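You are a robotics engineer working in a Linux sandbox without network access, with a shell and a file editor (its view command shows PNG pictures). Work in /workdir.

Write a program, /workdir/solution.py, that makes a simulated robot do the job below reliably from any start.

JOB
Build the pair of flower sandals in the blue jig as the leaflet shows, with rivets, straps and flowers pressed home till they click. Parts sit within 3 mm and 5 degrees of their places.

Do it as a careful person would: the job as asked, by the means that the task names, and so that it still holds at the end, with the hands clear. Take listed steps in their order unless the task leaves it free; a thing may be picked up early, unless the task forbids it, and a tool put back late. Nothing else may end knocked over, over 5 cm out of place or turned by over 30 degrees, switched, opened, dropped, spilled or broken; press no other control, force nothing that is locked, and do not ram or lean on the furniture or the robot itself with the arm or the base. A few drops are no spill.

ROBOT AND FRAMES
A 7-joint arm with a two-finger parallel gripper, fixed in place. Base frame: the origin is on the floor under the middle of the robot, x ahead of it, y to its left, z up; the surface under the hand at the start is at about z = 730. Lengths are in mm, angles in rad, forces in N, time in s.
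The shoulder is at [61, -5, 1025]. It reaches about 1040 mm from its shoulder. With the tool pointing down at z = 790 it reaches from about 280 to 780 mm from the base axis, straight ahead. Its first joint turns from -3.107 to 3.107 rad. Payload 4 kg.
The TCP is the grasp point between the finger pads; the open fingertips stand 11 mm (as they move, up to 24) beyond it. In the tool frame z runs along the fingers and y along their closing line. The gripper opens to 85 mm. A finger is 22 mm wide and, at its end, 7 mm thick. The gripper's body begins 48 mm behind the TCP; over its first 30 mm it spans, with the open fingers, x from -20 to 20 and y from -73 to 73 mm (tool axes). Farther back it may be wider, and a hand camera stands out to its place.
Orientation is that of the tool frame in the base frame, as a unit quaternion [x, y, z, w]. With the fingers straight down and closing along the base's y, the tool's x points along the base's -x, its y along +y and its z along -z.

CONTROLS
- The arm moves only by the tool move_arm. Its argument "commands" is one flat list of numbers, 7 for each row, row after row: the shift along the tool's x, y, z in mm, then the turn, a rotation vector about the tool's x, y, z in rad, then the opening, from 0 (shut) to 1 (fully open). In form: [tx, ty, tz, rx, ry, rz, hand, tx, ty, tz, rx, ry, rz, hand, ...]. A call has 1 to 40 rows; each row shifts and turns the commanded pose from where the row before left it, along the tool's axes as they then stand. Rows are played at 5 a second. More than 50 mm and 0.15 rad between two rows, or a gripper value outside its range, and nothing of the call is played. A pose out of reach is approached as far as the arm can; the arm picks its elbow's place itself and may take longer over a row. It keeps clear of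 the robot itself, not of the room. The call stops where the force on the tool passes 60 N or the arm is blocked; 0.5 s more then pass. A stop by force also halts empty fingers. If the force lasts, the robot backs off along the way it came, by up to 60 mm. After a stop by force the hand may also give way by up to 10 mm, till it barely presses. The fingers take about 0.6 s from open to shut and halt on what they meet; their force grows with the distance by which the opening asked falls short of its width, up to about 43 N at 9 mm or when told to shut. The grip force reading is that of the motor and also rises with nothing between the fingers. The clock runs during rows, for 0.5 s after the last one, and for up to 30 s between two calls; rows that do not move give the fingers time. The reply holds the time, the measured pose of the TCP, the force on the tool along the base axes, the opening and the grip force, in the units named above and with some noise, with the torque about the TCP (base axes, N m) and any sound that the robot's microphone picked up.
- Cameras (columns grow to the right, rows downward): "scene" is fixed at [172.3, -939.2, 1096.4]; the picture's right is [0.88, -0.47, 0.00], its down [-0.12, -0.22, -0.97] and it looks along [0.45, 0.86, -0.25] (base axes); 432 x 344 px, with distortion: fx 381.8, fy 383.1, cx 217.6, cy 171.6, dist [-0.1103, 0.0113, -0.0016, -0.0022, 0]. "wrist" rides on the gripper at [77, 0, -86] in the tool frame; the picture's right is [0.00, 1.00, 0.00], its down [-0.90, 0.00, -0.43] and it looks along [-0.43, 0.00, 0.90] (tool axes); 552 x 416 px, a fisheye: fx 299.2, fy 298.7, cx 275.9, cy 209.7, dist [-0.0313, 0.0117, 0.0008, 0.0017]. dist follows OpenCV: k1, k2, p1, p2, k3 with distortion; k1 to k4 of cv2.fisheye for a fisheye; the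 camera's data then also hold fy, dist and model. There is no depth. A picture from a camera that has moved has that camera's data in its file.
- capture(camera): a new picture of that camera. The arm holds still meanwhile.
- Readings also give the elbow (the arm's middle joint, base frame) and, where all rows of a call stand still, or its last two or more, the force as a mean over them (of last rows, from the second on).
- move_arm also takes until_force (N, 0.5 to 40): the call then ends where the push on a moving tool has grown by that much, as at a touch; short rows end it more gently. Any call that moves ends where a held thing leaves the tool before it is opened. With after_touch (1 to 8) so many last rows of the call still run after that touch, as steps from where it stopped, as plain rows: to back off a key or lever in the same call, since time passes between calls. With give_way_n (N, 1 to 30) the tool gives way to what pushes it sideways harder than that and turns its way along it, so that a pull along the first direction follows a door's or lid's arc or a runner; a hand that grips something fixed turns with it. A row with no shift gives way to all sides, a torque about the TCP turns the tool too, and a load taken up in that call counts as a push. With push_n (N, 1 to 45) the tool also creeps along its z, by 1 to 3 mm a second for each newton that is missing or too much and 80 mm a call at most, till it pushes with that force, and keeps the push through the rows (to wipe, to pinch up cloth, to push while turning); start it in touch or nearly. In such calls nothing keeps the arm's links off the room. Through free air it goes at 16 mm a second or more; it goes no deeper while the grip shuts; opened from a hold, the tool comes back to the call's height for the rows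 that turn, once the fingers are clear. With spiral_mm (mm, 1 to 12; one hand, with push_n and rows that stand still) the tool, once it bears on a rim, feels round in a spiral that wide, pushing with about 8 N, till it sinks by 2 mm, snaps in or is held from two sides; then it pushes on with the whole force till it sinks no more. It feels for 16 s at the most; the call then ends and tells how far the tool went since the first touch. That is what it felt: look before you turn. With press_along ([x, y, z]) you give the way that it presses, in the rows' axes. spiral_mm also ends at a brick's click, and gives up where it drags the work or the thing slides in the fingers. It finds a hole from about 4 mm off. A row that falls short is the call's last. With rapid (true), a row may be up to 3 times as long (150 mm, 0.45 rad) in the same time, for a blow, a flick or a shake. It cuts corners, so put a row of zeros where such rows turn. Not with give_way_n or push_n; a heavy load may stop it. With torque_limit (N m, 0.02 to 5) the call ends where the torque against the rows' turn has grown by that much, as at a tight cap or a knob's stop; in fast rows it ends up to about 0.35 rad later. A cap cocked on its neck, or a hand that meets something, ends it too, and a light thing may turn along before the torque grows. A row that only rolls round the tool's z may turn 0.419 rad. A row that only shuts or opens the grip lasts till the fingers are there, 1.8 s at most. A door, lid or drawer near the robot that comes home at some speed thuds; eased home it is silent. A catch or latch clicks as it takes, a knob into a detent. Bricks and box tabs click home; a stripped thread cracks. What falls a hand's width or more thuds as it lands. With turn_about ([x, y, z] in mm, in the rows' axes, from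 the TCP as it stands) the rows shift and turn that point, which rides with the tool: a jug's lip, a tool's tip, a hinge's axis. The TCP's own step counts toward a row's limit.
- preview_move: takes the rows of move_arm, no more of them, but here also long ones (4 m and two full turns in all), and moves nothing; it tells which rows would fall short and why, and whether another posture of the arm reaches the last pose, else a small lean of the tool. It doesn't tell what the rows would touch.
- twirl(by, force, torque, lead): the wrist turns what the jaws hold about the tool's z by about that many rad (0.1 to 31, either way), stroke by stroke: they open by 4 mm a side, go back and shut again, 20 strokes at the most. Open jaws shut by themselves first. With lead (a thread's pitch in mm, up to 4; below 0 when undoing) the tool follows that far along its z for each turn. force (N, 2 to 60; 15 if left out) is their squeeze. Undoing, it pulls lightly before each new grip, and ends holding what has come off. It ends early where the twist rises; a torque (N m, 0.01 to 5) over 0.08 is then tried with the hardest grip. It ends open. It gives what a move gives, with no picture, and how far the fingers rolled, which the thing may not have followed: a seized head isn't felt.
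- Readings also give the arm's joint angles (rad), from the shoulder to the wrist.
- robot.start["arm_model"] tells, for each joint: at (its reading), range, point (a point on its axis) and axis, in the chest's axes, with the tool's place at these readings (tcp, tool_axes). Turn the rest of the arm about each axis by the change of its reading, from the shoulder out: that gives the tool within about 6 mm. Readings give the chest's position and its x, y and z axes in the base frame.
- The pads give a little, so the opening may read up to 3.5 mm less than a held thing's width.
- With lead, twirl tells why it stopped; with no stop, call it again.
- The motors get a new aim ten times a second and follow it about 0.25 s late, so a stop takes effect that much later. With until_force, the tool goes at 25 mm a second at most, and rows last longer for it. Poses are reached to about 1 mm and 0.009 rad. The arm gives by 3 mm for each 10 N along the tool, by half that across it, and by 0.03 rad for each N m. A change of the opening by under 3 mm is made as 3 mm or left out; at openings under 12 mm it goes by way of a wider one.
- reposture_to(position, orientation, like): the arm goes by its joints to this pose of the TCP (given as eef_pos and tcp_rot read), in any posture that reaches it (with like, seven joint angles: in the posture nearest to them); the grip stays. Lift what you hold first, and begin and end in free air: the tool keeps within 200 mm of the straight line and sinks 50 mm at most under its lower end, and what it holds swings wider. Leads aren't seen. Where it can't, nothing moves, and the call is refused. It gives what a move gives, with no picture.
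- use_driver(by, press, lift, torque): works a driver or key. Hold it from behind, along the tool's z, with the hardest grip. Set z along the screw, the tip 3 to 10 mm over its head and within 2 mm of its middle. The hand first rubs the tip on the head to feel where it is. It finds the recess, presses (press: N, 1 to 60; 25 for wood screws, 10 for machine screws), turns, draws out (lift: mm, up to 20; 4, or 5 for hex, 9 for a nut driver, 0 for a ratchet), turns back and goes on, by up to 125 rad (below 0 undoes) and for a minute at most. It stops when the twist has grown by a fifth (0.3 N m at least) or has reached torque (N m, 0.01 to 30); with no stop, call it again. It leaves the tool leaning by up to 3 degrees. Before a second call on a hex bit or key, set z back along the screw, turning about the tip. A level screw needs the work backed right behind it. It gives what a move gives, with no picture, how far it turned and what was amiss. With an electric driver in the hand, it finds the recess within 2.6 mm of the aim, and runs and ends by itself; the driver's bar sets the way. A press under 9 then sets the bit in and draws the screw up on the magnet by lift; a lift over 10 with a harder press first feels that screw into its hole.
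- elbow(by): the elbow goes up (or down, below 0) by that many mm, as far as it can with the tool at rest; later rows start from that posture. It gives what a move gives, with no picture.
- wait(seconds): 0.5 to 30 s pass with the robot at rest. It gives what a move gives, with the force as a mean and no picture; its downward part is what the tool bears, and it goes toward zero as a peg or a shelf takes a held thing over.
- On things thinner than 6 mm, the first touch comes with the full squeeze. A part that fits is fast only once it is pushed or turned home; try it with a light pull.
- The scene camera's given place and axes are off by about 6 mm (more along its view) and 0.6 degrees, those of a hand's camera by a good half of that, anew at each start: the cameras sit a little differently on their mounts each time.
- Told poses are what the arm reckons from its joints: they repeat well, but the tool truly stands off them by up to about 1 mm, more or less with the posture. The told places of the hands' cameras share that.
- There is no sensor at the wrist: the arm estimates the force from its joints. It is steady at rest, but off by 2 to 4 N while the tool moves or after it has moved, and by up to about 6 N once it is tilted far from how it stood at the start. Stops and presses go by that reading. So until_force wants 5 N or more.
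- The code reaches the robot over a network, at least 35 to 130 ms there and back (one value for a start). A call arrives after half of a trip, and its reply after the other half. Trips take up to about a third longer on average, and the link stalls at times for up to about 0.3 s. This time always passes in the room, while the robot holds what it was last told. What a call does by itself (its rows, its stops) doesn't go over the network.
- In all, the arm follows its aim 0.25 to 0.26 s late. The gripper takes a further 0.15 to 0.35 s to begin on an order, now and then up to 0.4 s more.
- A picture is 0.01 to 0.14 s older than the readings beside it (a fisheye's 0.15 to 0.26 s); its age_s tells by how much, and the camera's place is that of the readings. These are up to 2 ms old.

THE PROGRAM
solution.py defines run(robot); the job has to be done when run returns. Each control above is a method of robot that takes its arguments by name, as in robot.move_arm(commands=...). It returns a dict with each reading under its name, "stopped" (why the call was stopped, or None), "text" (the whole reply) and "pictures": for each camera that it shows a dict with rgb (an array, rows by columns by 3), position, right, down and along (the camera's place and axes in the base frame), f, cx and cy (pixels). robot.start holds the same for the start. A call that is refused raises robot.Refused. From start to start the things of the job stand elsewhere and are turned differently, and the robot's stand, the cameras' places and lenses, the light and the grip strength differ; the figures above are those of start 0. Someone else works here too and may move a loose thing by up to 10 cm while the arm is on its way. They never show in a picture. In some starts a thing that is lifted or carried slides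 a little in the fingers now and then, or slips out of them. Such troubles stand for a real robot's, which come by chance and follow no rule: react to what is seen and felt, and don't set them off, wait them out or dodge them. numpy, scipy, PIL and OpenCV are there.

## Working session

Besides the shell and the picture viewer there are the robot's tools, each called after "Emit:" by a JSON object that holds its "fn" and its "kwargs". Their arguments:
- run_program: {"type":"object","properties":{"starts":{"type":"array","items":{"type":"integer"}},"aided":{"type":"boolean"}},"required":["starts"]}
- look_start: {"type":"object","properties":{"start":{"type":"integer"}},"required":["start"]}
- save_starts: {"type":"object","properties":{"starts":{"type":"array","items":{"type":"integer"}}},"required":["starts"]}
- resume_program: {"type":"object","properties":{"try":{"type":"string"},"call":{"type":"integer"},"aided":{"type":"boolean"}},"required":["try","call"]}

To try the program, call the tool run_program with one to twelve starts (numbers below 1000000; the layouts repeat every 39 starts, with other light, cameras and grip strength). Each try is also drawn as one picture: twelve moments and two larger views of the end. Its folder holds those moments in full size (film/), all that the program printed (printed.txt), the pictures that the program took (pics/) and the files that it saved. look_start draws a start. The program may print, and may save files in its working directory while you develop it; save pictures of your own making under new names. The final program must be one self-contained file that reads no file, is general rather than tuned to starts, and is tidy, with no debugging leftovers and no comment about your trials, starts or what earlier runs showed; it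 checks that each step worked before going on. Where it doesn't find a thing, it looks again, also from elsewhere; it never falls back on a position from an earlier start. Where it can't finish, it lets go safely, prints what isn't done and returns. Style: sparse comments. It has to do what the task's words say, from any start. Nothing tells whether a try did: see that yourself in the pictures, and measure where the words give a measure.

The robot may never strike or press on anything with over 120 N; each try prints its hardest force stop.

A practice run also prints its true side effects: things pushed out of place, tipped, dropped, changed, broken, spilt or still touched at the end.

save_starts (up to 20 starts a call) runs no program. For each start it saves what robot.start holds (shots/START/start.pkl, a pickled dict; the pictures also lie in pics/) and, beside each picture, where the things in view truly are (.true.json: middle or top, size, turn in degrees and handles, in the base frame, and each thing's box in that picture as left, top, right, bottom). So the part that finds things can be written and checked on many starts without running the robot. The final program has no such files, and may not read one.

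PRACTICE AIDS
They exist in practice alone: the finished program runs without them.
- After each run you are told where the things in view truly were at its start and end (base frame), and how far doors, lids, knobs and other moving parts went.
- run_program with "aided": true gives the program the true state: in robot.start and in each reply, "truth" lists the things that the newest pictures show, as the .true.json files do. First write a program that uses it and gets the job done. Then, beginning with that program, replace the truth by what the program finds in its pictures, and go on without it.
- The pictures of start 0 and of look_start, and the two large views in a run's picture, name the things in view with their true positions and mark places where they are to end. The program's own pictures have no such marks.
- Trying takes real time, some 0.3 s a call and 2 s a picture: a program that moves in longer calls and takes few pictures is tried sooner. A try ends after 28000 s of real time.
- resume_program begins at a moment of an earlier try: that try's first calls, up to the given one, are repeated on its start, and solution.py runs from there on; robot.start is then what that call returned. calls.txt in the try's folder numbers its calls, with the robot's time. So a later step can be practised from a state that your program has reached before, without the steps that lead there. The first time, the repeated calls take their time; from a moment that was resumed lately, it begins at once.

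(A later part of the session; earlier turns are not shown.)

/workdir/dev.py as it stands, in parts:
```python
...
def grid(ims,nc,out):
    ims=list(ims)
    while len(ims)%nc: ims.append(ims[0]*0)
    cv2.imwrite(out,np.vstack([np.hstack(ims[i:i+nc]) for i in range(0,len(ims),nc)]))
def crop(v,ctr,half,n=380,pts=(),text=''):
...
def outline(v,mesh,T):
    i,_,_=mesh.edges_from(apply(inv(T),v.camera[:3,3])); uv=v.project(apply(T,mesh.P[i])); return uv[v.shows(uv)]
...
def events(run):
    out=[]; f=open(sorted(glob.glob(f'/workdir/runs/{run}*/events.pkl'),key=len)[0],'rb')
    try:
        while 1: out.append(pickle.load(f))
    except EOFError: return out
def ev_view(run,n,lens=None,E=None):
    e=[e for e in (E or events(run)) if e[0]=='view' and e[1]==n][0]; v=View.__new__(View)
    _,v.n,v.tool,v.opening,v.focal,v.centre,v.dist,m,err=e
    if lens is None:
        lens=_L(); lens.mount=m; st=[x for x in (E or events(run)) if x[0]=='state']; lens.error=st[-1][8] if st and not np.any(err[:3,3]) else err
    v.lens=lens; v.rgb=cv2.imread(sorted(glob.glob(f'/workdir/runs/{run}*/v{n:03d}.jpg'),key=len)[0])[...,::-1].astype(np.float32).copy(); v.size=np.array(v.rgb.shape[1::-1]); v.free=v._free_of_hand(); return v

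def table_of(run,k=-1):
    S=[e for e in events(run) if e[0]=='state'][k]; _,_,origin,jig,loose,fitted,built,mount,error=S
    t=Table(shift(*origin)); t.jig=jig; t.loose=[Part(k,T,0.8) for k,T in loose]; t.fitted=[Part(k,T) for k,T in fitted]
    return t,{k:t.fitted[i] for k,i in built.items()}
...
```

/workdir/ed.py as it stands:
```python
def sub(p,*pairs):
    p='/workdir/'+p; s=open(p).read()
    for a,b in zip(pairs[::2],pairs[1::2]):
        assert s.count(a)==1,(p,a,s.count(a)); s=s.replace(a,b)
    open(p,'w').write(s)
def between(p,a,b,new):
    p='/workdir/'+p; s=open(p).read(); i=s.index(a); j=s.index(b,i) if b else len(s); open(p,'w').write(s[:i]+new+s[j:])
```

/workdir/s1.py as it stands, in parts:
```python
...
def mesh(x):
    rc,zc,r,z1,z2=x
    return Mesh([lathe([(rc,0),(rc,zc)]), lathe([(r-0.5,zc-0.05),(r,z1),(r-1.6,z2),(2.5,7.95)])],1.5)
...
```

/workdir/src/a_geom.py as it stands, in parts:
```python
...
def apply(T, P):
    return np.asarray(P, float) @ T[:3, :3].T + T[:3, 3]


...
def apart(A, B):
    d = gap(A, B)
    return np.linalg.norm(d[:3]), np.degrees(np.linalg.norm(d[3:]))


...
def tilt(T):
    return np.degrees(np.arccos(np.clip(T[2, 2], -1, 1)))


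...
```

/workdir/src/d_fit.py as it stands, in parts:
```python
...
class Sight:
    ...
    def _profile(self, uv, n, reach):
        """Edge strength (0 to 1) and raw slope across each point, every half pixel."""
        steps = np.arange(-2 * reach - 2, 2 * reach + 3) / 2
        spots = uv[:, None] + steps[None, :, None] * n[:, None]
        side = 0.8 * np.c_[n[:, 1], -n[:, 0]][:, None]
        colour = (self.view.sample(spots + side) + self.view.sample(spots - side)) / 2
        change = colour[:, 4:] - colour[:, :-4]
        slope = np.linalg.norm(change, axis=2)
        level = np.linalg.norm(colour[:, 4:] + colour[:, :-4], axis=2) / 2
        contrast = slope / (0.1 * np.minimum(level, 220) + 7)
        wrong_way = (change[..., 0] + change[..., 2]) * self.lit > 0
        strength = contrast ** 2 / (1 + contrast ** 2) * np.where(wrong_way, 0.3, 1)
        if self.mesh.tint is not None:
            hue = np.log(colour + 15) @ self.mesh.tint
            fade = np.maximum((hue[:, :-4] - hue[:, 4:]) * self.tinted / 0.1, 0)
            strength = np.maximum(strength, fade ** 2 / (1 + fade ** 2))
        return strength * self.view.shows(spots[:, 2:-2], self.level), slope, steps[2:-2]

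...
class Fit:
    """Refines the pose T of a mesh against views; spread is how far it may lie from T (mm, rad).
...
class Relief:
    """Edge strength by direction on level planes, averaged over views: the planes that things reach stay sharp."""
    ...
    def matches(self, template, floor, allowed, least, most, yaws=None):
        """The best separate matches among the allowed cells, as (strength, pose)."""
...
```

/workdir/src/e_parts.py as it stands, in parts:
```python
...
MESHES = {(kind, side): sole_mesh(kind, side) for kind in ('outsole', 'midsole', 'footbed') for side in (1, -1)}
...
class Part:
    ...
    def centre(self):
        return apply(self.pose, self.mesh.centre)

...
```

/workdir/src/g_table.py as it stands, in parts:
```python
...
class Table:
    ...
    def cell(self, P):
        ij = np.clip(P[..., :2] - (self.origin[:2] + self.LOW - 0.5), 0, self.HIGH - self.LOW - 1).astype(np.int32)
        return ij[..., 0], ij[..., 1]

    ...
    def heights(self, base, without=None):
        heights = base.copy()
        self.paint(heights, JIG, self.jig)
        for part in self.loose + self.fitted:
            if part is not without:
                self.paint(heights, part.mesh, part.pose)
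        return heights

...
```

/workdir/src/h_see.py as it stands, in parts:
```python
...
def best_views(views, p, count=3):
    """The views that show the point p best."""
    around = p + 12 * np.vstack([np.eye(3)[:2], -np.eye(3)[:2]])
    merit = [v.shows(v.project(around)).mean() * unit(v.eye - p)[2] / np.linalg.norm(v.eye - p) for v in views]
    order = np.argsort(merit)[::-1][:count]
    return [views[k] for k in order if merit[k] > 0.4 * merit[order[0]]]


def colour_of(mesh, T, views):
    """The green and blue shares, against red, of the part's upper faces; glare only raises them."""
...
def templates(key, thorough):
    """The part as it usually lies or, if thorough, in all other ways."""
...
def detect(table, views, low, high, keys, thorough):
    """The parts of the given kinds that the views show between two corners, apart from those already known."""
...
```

View /tmp/m.png

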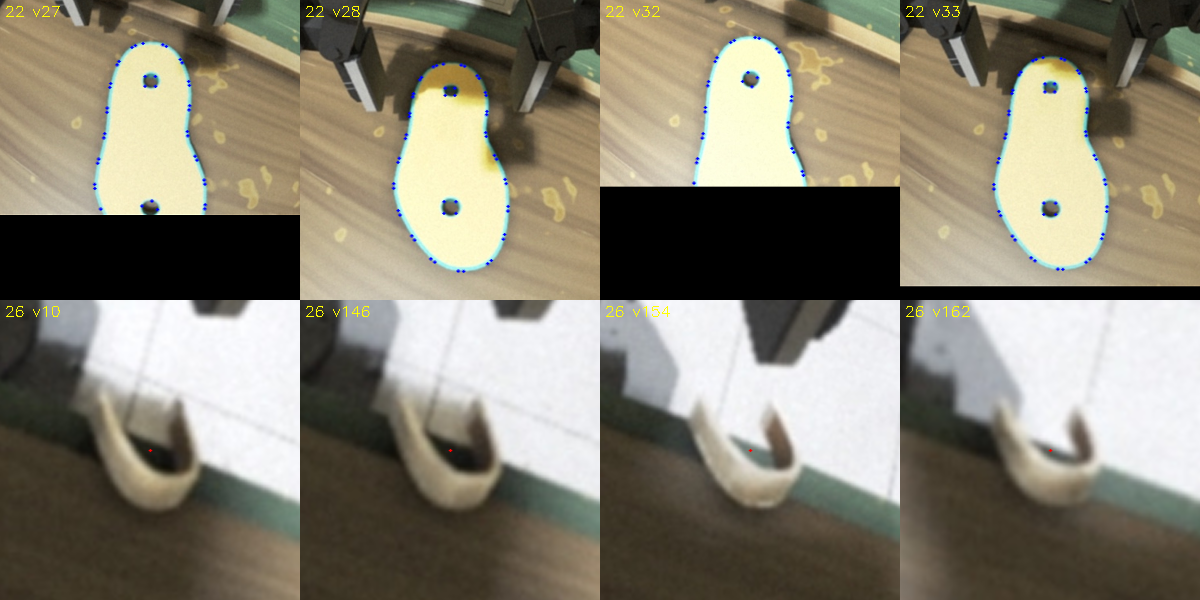

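```bash
cd /workdir && cat > t18.py <<'E'
from dev import *
import dev
run='030_start26'; E=events(run); p=np.array([304,197,742.]); key=('instep strap',0)
t,built=table_of(run); t.loose=[q for q in t.loose if q.key!=key]
J=dev.judge; C=[]
def judge2(key,T,views,*a,**k):
    r=J(key,T,views,*a,**k); f=Fit(MESHES[key],T,views,a[0],(3,2,1.5,1.2)); C.append((r,f.score,f.share,colour_of(MESHES[key],f.pose,views),views)); return r
dev.judge=judge2
ims=[]
for ns,box in ((range(7,15),999),(range(151,159),999),(range(7,15),40),(range(151,159),40),(range(159,167),40)):
    V=[ev_view(run,n,None,E) for n in ns]
    for th in (False,True):
        C.clear(); t0=time.time(); F=detect(t,V,p[:2]-box,p[:2]+box,[key],th)
        near=sorted([c for c in C if np.linalg.norm(c[0].centre-p)<25],key=lambda c:-c[1])
        print(ns,box,th,'%.0fs'%(time.time()-t0),'found',[(f.centre.round(),round(f.score,2)) for f in F][:3],'near',len(near),[(c[0].centre.round(),'t%.0f %.2f/%.2f'%(tilt(c[0].pose),c[1],c[2]),c[3]) for c in near[:1]])
        if near and th: c=near[0]; v=c[4][0]; ims.append(crop(v,p,50,300,[(outline(v,MESHES[key],c[0].pose),(255,0,0))]))
grid(ims,5,'/tmp/m.png')
E
python3 t18.py
```

```text
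range(7, 15) 999 False 5s found [(array([ 489., -251.,  747.]), np.float64(0.69))] near 0 []
range(7, 15) 999 True 13s found [(array([ 489., -251.,  747.]), np.float64(0.69)), (array([681., 469., 763.]), np.float64(0.55)), (array([678., 449., 765.]), np.float64(0.56))] near 0 []
range(151, 159) 999 False 4s found [] near 0 []
range(151, 159) 999 True 12s found [] near 1 [(array([320., 192., 759.]), 't26 0.43/1.00', array([0.96, 0.84], dtype=float32))]
range(7, 15) 40 False 0s found [(array([303., 196., 743.]), np.float64(0.5))] near 1 [(array([303., 196., 743.]), 't69 0.50/1.00', array([0.93, 0.77], dtype=float32))]
range(7, 15) 40 True 2s found [(array([303., 197., 743.]), np.float64(0.51))] near 12 [(array([303., 197., 743.]), 't66 0.51/1.00', array([0.93, 0.76], dtype=float32))]
range(151, 159) 40 False 0s found [] near 0 []
range(151, 159) 40 True 2s found [] near 13 [(array([317., 190., 758.]), 't42 0.45/1.00', array([0.96, 0.86], dtype=float32))]
range(159, 167) 40 False 0s found [] near 0 []
range(159, 167) 40 True 1s found [] near 0 []
```

View /tmp/m.png

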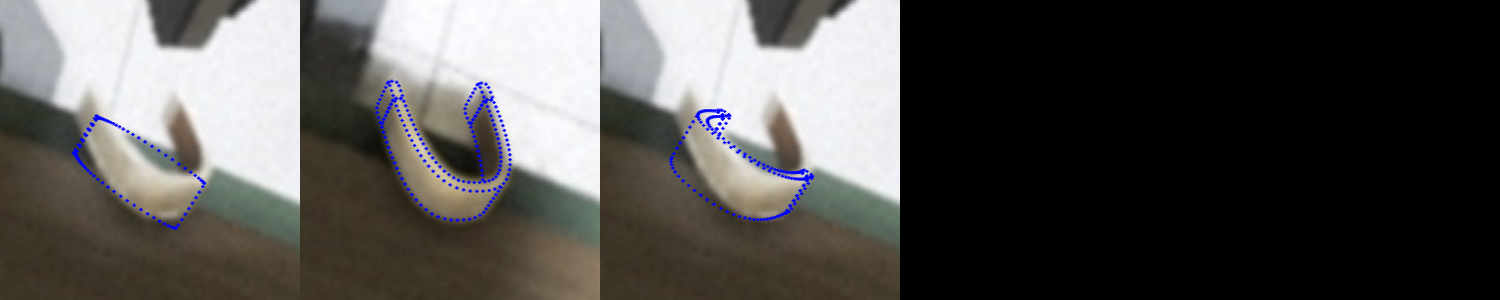

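```bash
cd /workdir && python3 - <<'E'
from ed import *
sub('src/d_fit.py',"""        wrong_way = (change[..., 0] + change[..., 2]) * self.lit > 0
""","""        white = np.maximum(colour[:, 4:, 2], colour[:, :-4, 2]) > 190
        wrong_way = ((change[..., 0] + change[..., 2]) * self.lit > 0) & ~white
""")
E
cat > t19.py <<'E'
from dev import *
run='030_start26'; E=events(run); p=np.array([304,197,742.]); key=('instep strap',0)
t,built=table_of(run); t.loose=[q for q in t.loose if q.key!=key]
V=[ev_view(run,n,None,E) for n in range(7,15)]
T=detect(t,V,p[:2]-40,p[:2]+40,[key],True)[0]; print(T.score,tilt(T.pose),apply(T.pose,T.mesh.V).min(0)-t.origin)
for ns in (range(7,15),range(151,159),range(159,167)):
    V=[ev_view(run,n,None,E) for n in ns]; B=best_views(V,p)
    print([(v.n,round(Fit(T.mesh,T.pose,[v],[2,2,2,.05,.05,.05],(2,1.5,1.2)).score,2)) for v in B])
    low,high=t.origin[:2]+(-275,-580),t.origin[:2]+(140,580); R=Relief(V,low-70,high+70); inside=np.all((R.xy>=low)&(R.xy<=high),axis=2)
    under=cv2.dilate(t.heights(t.ground),np.ones((3,3),np.uint8))[t.cell(R.xy)]
    for th in (0,1):
        M=sorted([(s,apply(U,T.mesh.centre),U) for tp in templates(key,th) for fl,al in ((t.board,np.abs(under-t.board)<1),(t.board-5,ndimage.minimum_filter(under,9)<t.board-1)) for s,U in R.matches(tp,fl,al&inside,.3,20)],key=lambda m:-m[0])
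        print('  ',th,len(M),[(round(s,2),(c-t.origin)[:2].round()) for s,c,_ in M[:3]],'true',[(k,round(s,2),round(apart(U,T.pose)[1])) for k,(s,c,U) in enumerate(M) if np.linalg.norm(c-p)<10][:4])
E
python3 t19.py | sed 's/np.float64//g; s/array//g'
```

```text
0.5727033286724995 64.18371195673973 [-295.02  164.68  -30.35]
[(10, (0.62)), (9, (0.58)), (7, (0.66))]
   0 52 [((0.83), ([113., 118.])), ((0.82), ([115., 172.])), ((0.8), ([ 115., -374.]))] true [(44, (0.41), 26)]
   1 1354 [((0.83), ([113., 118.])), ((0.82), ([115., 172.])), ((0.8), ([ 115., -374.]))] true [(522, (0.41), 27), (580, (0.4), 11), (783, (0.36), 49), (794, (0.36), 170)]
[(154, (0.6)), (153, (0.55))]
   0 45 [((0.77), ([ 105., -358.])), ((0.76), ([ 105., -306.])), ((0.75), ([ 105., -410.]))] true [(42, (0.34), 26)]
   1 1118 [((0.77), ([ 105., -358.])), ((0.76), ([ 105., -306.])), ((0.75), ([ 105., -410.]))] true [(619, (0.36), 27), (708, (0.35), 21), (941, (0.32), 62), (1057, (0.31), 177)]
[(162, (0.56)), (161, (0.59)), (159, (0.73))]
   0 42 [((0.85), ([123.,  54.])), ((0.84), ([123., 106.])), ((0.84), ([123., 108.]))] true []
   1 1016 [((0.85), ([123.,  54.])), ((0.84), ([123., 106.])), ((0.84), ([123., 108.]))] true [(1011, (0.3), 14)]
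```

```bash
cd /workdir && wc -l src/* && cat src/h_see*
```

```text
07:30 run 026 aided v3 (15-19,45,53,41): 7/8; start 18 rivet by the rail slipped repeatedly (dev limit)
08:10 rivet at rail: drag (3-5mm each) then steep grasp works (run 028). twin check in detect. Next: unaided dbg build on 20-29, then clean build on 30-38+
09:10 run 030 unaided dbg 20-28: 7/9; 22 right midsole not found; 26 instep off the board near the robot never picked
   98 src/a_geom.py
  131 src/b_mesh.py
   96 src/c_view.py
  177 src/d_fit.py
  160 src/e_parts.py
  158 src/f_arm.py
  122 src/g_table.py
  156 src/h_see.py
  238 src/i_plan.py
  141 src/j_pilot.py
  428 src/k_job.py
 1905 total
# ---------------------------------------------------------------- finding things

def find_jig(view, low, high, cell, yaws=(0,)):
    """The jig as one view shows it, or None."""
    relief = Relief([view], low, high, cell)
    matches = relief.matches(Template(JIG, np.eye(4), count=150), JIG_TOP, np.ones(relief.xy.shape[:2], bool), 0.15, 3, yaws)
    fits = [Fit(JIG, T, [view], [6, 6, 8, 0.015, 0.015, 0.03], (6, 5, 4, 3, 2, 1.5, 1.2, 1)) for _, T in matches]
    best = max(fits, key=lambda f: f.score, default=None)
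    return best if best and best.score > 0.42 and best.share > 0.5 else None


def calibrate(lens, views, jig):
    """Finds the lens's error from views of the jig, whose height is known; returns the jig's pose."""
    place = jig[:3, 3]
    seen = [(v, f) for v in views if (f := find_jig(v, place[:2] - 125, place[:2] + 125, 2, [heading(jig[:3, 0])]))]
    if len(seen) < 4:
        return None
    x = np.r_[np.zeros(6), place, heading(jig[:3, 0])]
    for _ in range(3):
        terms = []
        for view, found in seen:
            doubt = 3 * np.linalg.inv(found.info + 1e-6 * np.eye(6)) + np.diag([0.3, 0.3, 0.3, 0.002, 0.002, 0.002]) ** 2
            terms.append((view.tool @ lens.mount, inv(view.camera) @ found.pose, np.linalg.cholesky(np.linalg.inv(doubt)).T))

        def residuals(x):
            error, J = nudge(np.eye(4), x[:6]), shift(*x[6:9]) @ turn(EZ, x[9])
            misses = [root @ gap(J, told @ error @ local) for told, local, root in terms]
            return np.concatenate([*misses, x[:6] / [5, 5, 6, 0.006, 0.006, 0.006], [(x[8] - place[2]) / 0.1]])

        x = least_squares(residuals, x, loss='soft_l1', f_scale=2, x_scale='jac').x
        lens.error, jig = nudge(np.eye(4), x[:6]), shift(*x[6:9]) @ turn(EZ, x[9])
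        seen = [(v, Fit(JIG, jig, [v], [2, 2, 2, 0.01, 0.01, 0.01], (3, 2, 1.2, 1))) for v, _ in seen]
    return jig if np.median([f.score for _, f in seen]) > 0.45 else None


def best_views(views, p, count=3):
    """The views that show the point p best."""
    around = p + 12 * np.vstack([np.eye(3)[:2], -np.eye(3)[:2]])
    merit = [v.shows(v.project(around)).mean() * unit(v.eye - p)[2] / np.linalg.norm(v.eye - p) for v in views]
    order = np.argsort(merit)[::-1][:count]
    return [views[k] for k in order if merit[k] > 0.4 * merit[order[0]]]


def colour_of(mesh, T, views):
    """The green and blue shares, against red, of the part's upper faces; glare only raises them."""
    A, B, C = (apply(T, mesh.V[mesh.tris[:, k]]) for k in range(3))
    area, P = cross(B - A, C - A)[:, 2], (A + B + C) / 3
    total = np.cumsum(np.maximum(area, 0))
    P = P[np.searchsorted(total, (np.arange(40) + 0.5) / 40 * total[-1])]
    shares = []
    for view in views:
        uv = view.project(P)
        keep = view.shows(uv) & ~mesh.hides(apply(inv(T), view.eye), apply(inv(T), P))
        if keep.sum() > 8:
            rgb = view.sample(uv[keep]) + 1
            shares.append(np.median(rgb[:, 1:] / rgb[:, :1], axis=0))
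    return np.min(shares, axis=0) if shares else np.full(2, np.nan)


def colour_fits(name, green, blue):
    yellow = green - blue
    if name in ('cushion', 'toe strap'):
        return green < 0.82 and yellow < 0.15
    if name in ('outsole', 'instep strap'):
        return green > 0.76 and blue > 0.52 and yellow < (0.25 if name == 'outsole' else 0.3)
    return green > 0.55 and yellow > {'rivet': 0.25, 'midsole': 0.2, 'heel strap': 0}.get(name, 0.1)


@functools.cache
def templates(key, thorough):
    """The part as it usually lies or, if thorough, in all other ways."""
    mesh, kind = MESHES[key], KINDS[key[0]]
    if not thorough:
        tilts = [(rest, 0) for rest in kind.rests if rest >= 0]
        tilts += {'heel strap': [(0, 0)], 'flower': [(55, 0), (55, 30)]}.get(key[0], [])
    elif key[1]:
        tilts = [(14, spin) for spin in (0, 90, 180, 270)] + [(28, 90), (28, 270)]
    else:
        tilts = [(back, spin) for back in range(0, 181, 22) for spin in
                 np.linspace(0, 360 / (kind.turns or 360), int(14 * np.sin(np.radians(back)) / (kind.turns or 99)) + 1, endpoint=False)]
    return [Template(mesh, grounded(mesh, turn(EY, -back) @ turn(EZ, spin)), 360 if back else 360 / (kind.turns or 360),
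                     100 if key[1] else 60) for back, spin in tilts]


def judge(key, T, views, spread, sigmas=(3, 2, 1.5, 1.2), screens=()):
    """The part fitted from T; its evidence is the length of outline found beyond what chance gives."""
    mesh = MESHES[key]
    fit = Fit(mesh, T, views, spread, sigmas, screens=screens)
    likely = fit.share > 0.35 and colour_fits(key[0], *colour_of(mesh, fit.pose, views))
    return Part(key, fit.pose, fit.score * likely, (fit.score - 0.35) * fit.length)


def refit(table, part, views):
    """The loose part as close views show it, or None if it isn't there."""
    screens = table.screens(part.centre, part)
    starts = [(part.pose, (3, 2, 1.5, 1.2, 1, 1)), (part.pose, (7, 5, 3, 2, 1.5, 1.2, 1, 1))]
    if not table.lies_flat(part):
        starts += [(part.turned(0.17 * axis), (5, 4, 3, 2, 1.5, 1.2, 1, 1)) for axis in (EX, -EX, EY, -EY)]
    spread = [4, 4, 3, 0.15, 0.15, 0.15]
    seen = max((judge(part.key, T, views, spread, sigmas, screens) for T, sigmas in starts), key=lambda p: p.score)
    if table.lies_flat(seen, 0.25):
        T = seen.turned(seen.to_rest())
        above = apply(T, part.mesh.V)[:, 2].min() - table.ground[table.cell(seen.centre)]
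        rests = abs(above) < 3
        spread = [2, 2, 0.1 if rests else 2, 0.002, 0.002, 0.05]
        level = judge(part.key, shift(z=-0.6 * above * rests) @ T, views, spread, (2, 1.5, 1.2, 1), screens)
        seen = level if level.score > seen.score - (0.08 if rests else 0.03) else seen
    return seen if seen.score > 0.5 else None


def detect(table, views, low, high, keys, thorough):
    """The parts of the given kinds that the views show between two corners, apart from those already known."""
    low, high = np.maximum(low, table.origin[:2] + (-275, -580)), np.minimum(high, table.origin[:2] + (140, 580))
    if np.any(high - low < 10):
        return []
    relief = Relief(views, low - 70, high + 70)
    inside = np.all((relief.xy >= low) & (relief.xy <= high), axis=2)
    taken = cv2.dilate(table.heights(table.ground), np.ones((3, 3), np.uint8))
    under = taken[table.cell(relief.xy)]
    on_board = np.abs(under - table.board) < 1
    floors = [(table.board, on_board), (table.board - 5, ndimage.minimum_filter(under, 9) < table.board - 1)]
    floors += [(z, np.abs(under - z - 1.5) < 3.6) for z in (table.board + LAYER, *(table.origin[2] + LAYER * np.arange(4)))]
    candidates = []
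    for key in keys:
        kind = KINDS[key[0]]
        matches = [match for template in templates(key, thorough)
                   for floor, allowed in floors + [(table.board + 8, on_board)] * (key[0] == 'cushion')
                   for match in relief.matches(template, floor, allowed & inside, 0.4, 2 if thorough else 2 * kind.count + 2)]
        spread = [4, 4, 4, 0.2, 0.2, 0.2] if thorough else [4, 4, 3, 0.1, 0.1, 0.2] if kind.turns else [4, 4, 2, 0.03, 0.03, 0.01]
        for _, T in sorted(matches, key=lambda m: -m[0])[:40 if thorough else 6 * kind.count + 4]:
            candidates.append(judge(key, T, best_views(views, apply(T, MESHES[key].centre)), spread))
    found = []
    for part in sorted(candidates, key=lambda p: -p.evidence):
        P = apply(part.pose, part.mesh.surface)
        least = 0.48 + 0.09 * (thorough and part.mesh.radius < 20)
        twin = any(p.key == part.key and np.linalg.norm(p.centre - part.centre) < 9 for p in table.loose + table.fitted + found)
        if part.score > least and not twin and np.mean(P[:, 2] < taken[table.cell(P)] - 3) < 0.2:
            found.append(part)
            for d in ((0, 0, 4), (2, 0, 4), (-2, 0, 4), (0, 2, 4), (0, -2, 4)):
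                table.paint(taken, part.mesh, shift(*d) @ part.pose)
    return found


def take_stock(table, views, low, high, wanted=None):
    """Forgets the loose parts that the views show to be gone, and adds the missing ones that they show."""
    for part in list(table.loose):
        near = best_views(views, part.centre)
        if near and np.all((part.centre[:2] > low) & (part.centre[:2] < high)):
            fit = Fit(part.mesh, part.pose, near, [2, 2, 2, 0.05, 0.05, 0.05], (2, 1.5), screens=table.screens(part.centre, part))
            if fit.share > 0.6 and fit.score < 0.45:
                table.loose.remove(part)
    for thorough in (False, True):
        keys = [key for key in MESHES if table.missing(key) and (not thorough or key == wanted)]
        for part in detect(table, views, low, high, keys, thorough) if keys else []:
            if table.missing(part.key) and not table.mistaken(part):
                table.loose.insert(0 if part.key == wanted and part.score > 0.6 else len(table.loose), part)
```

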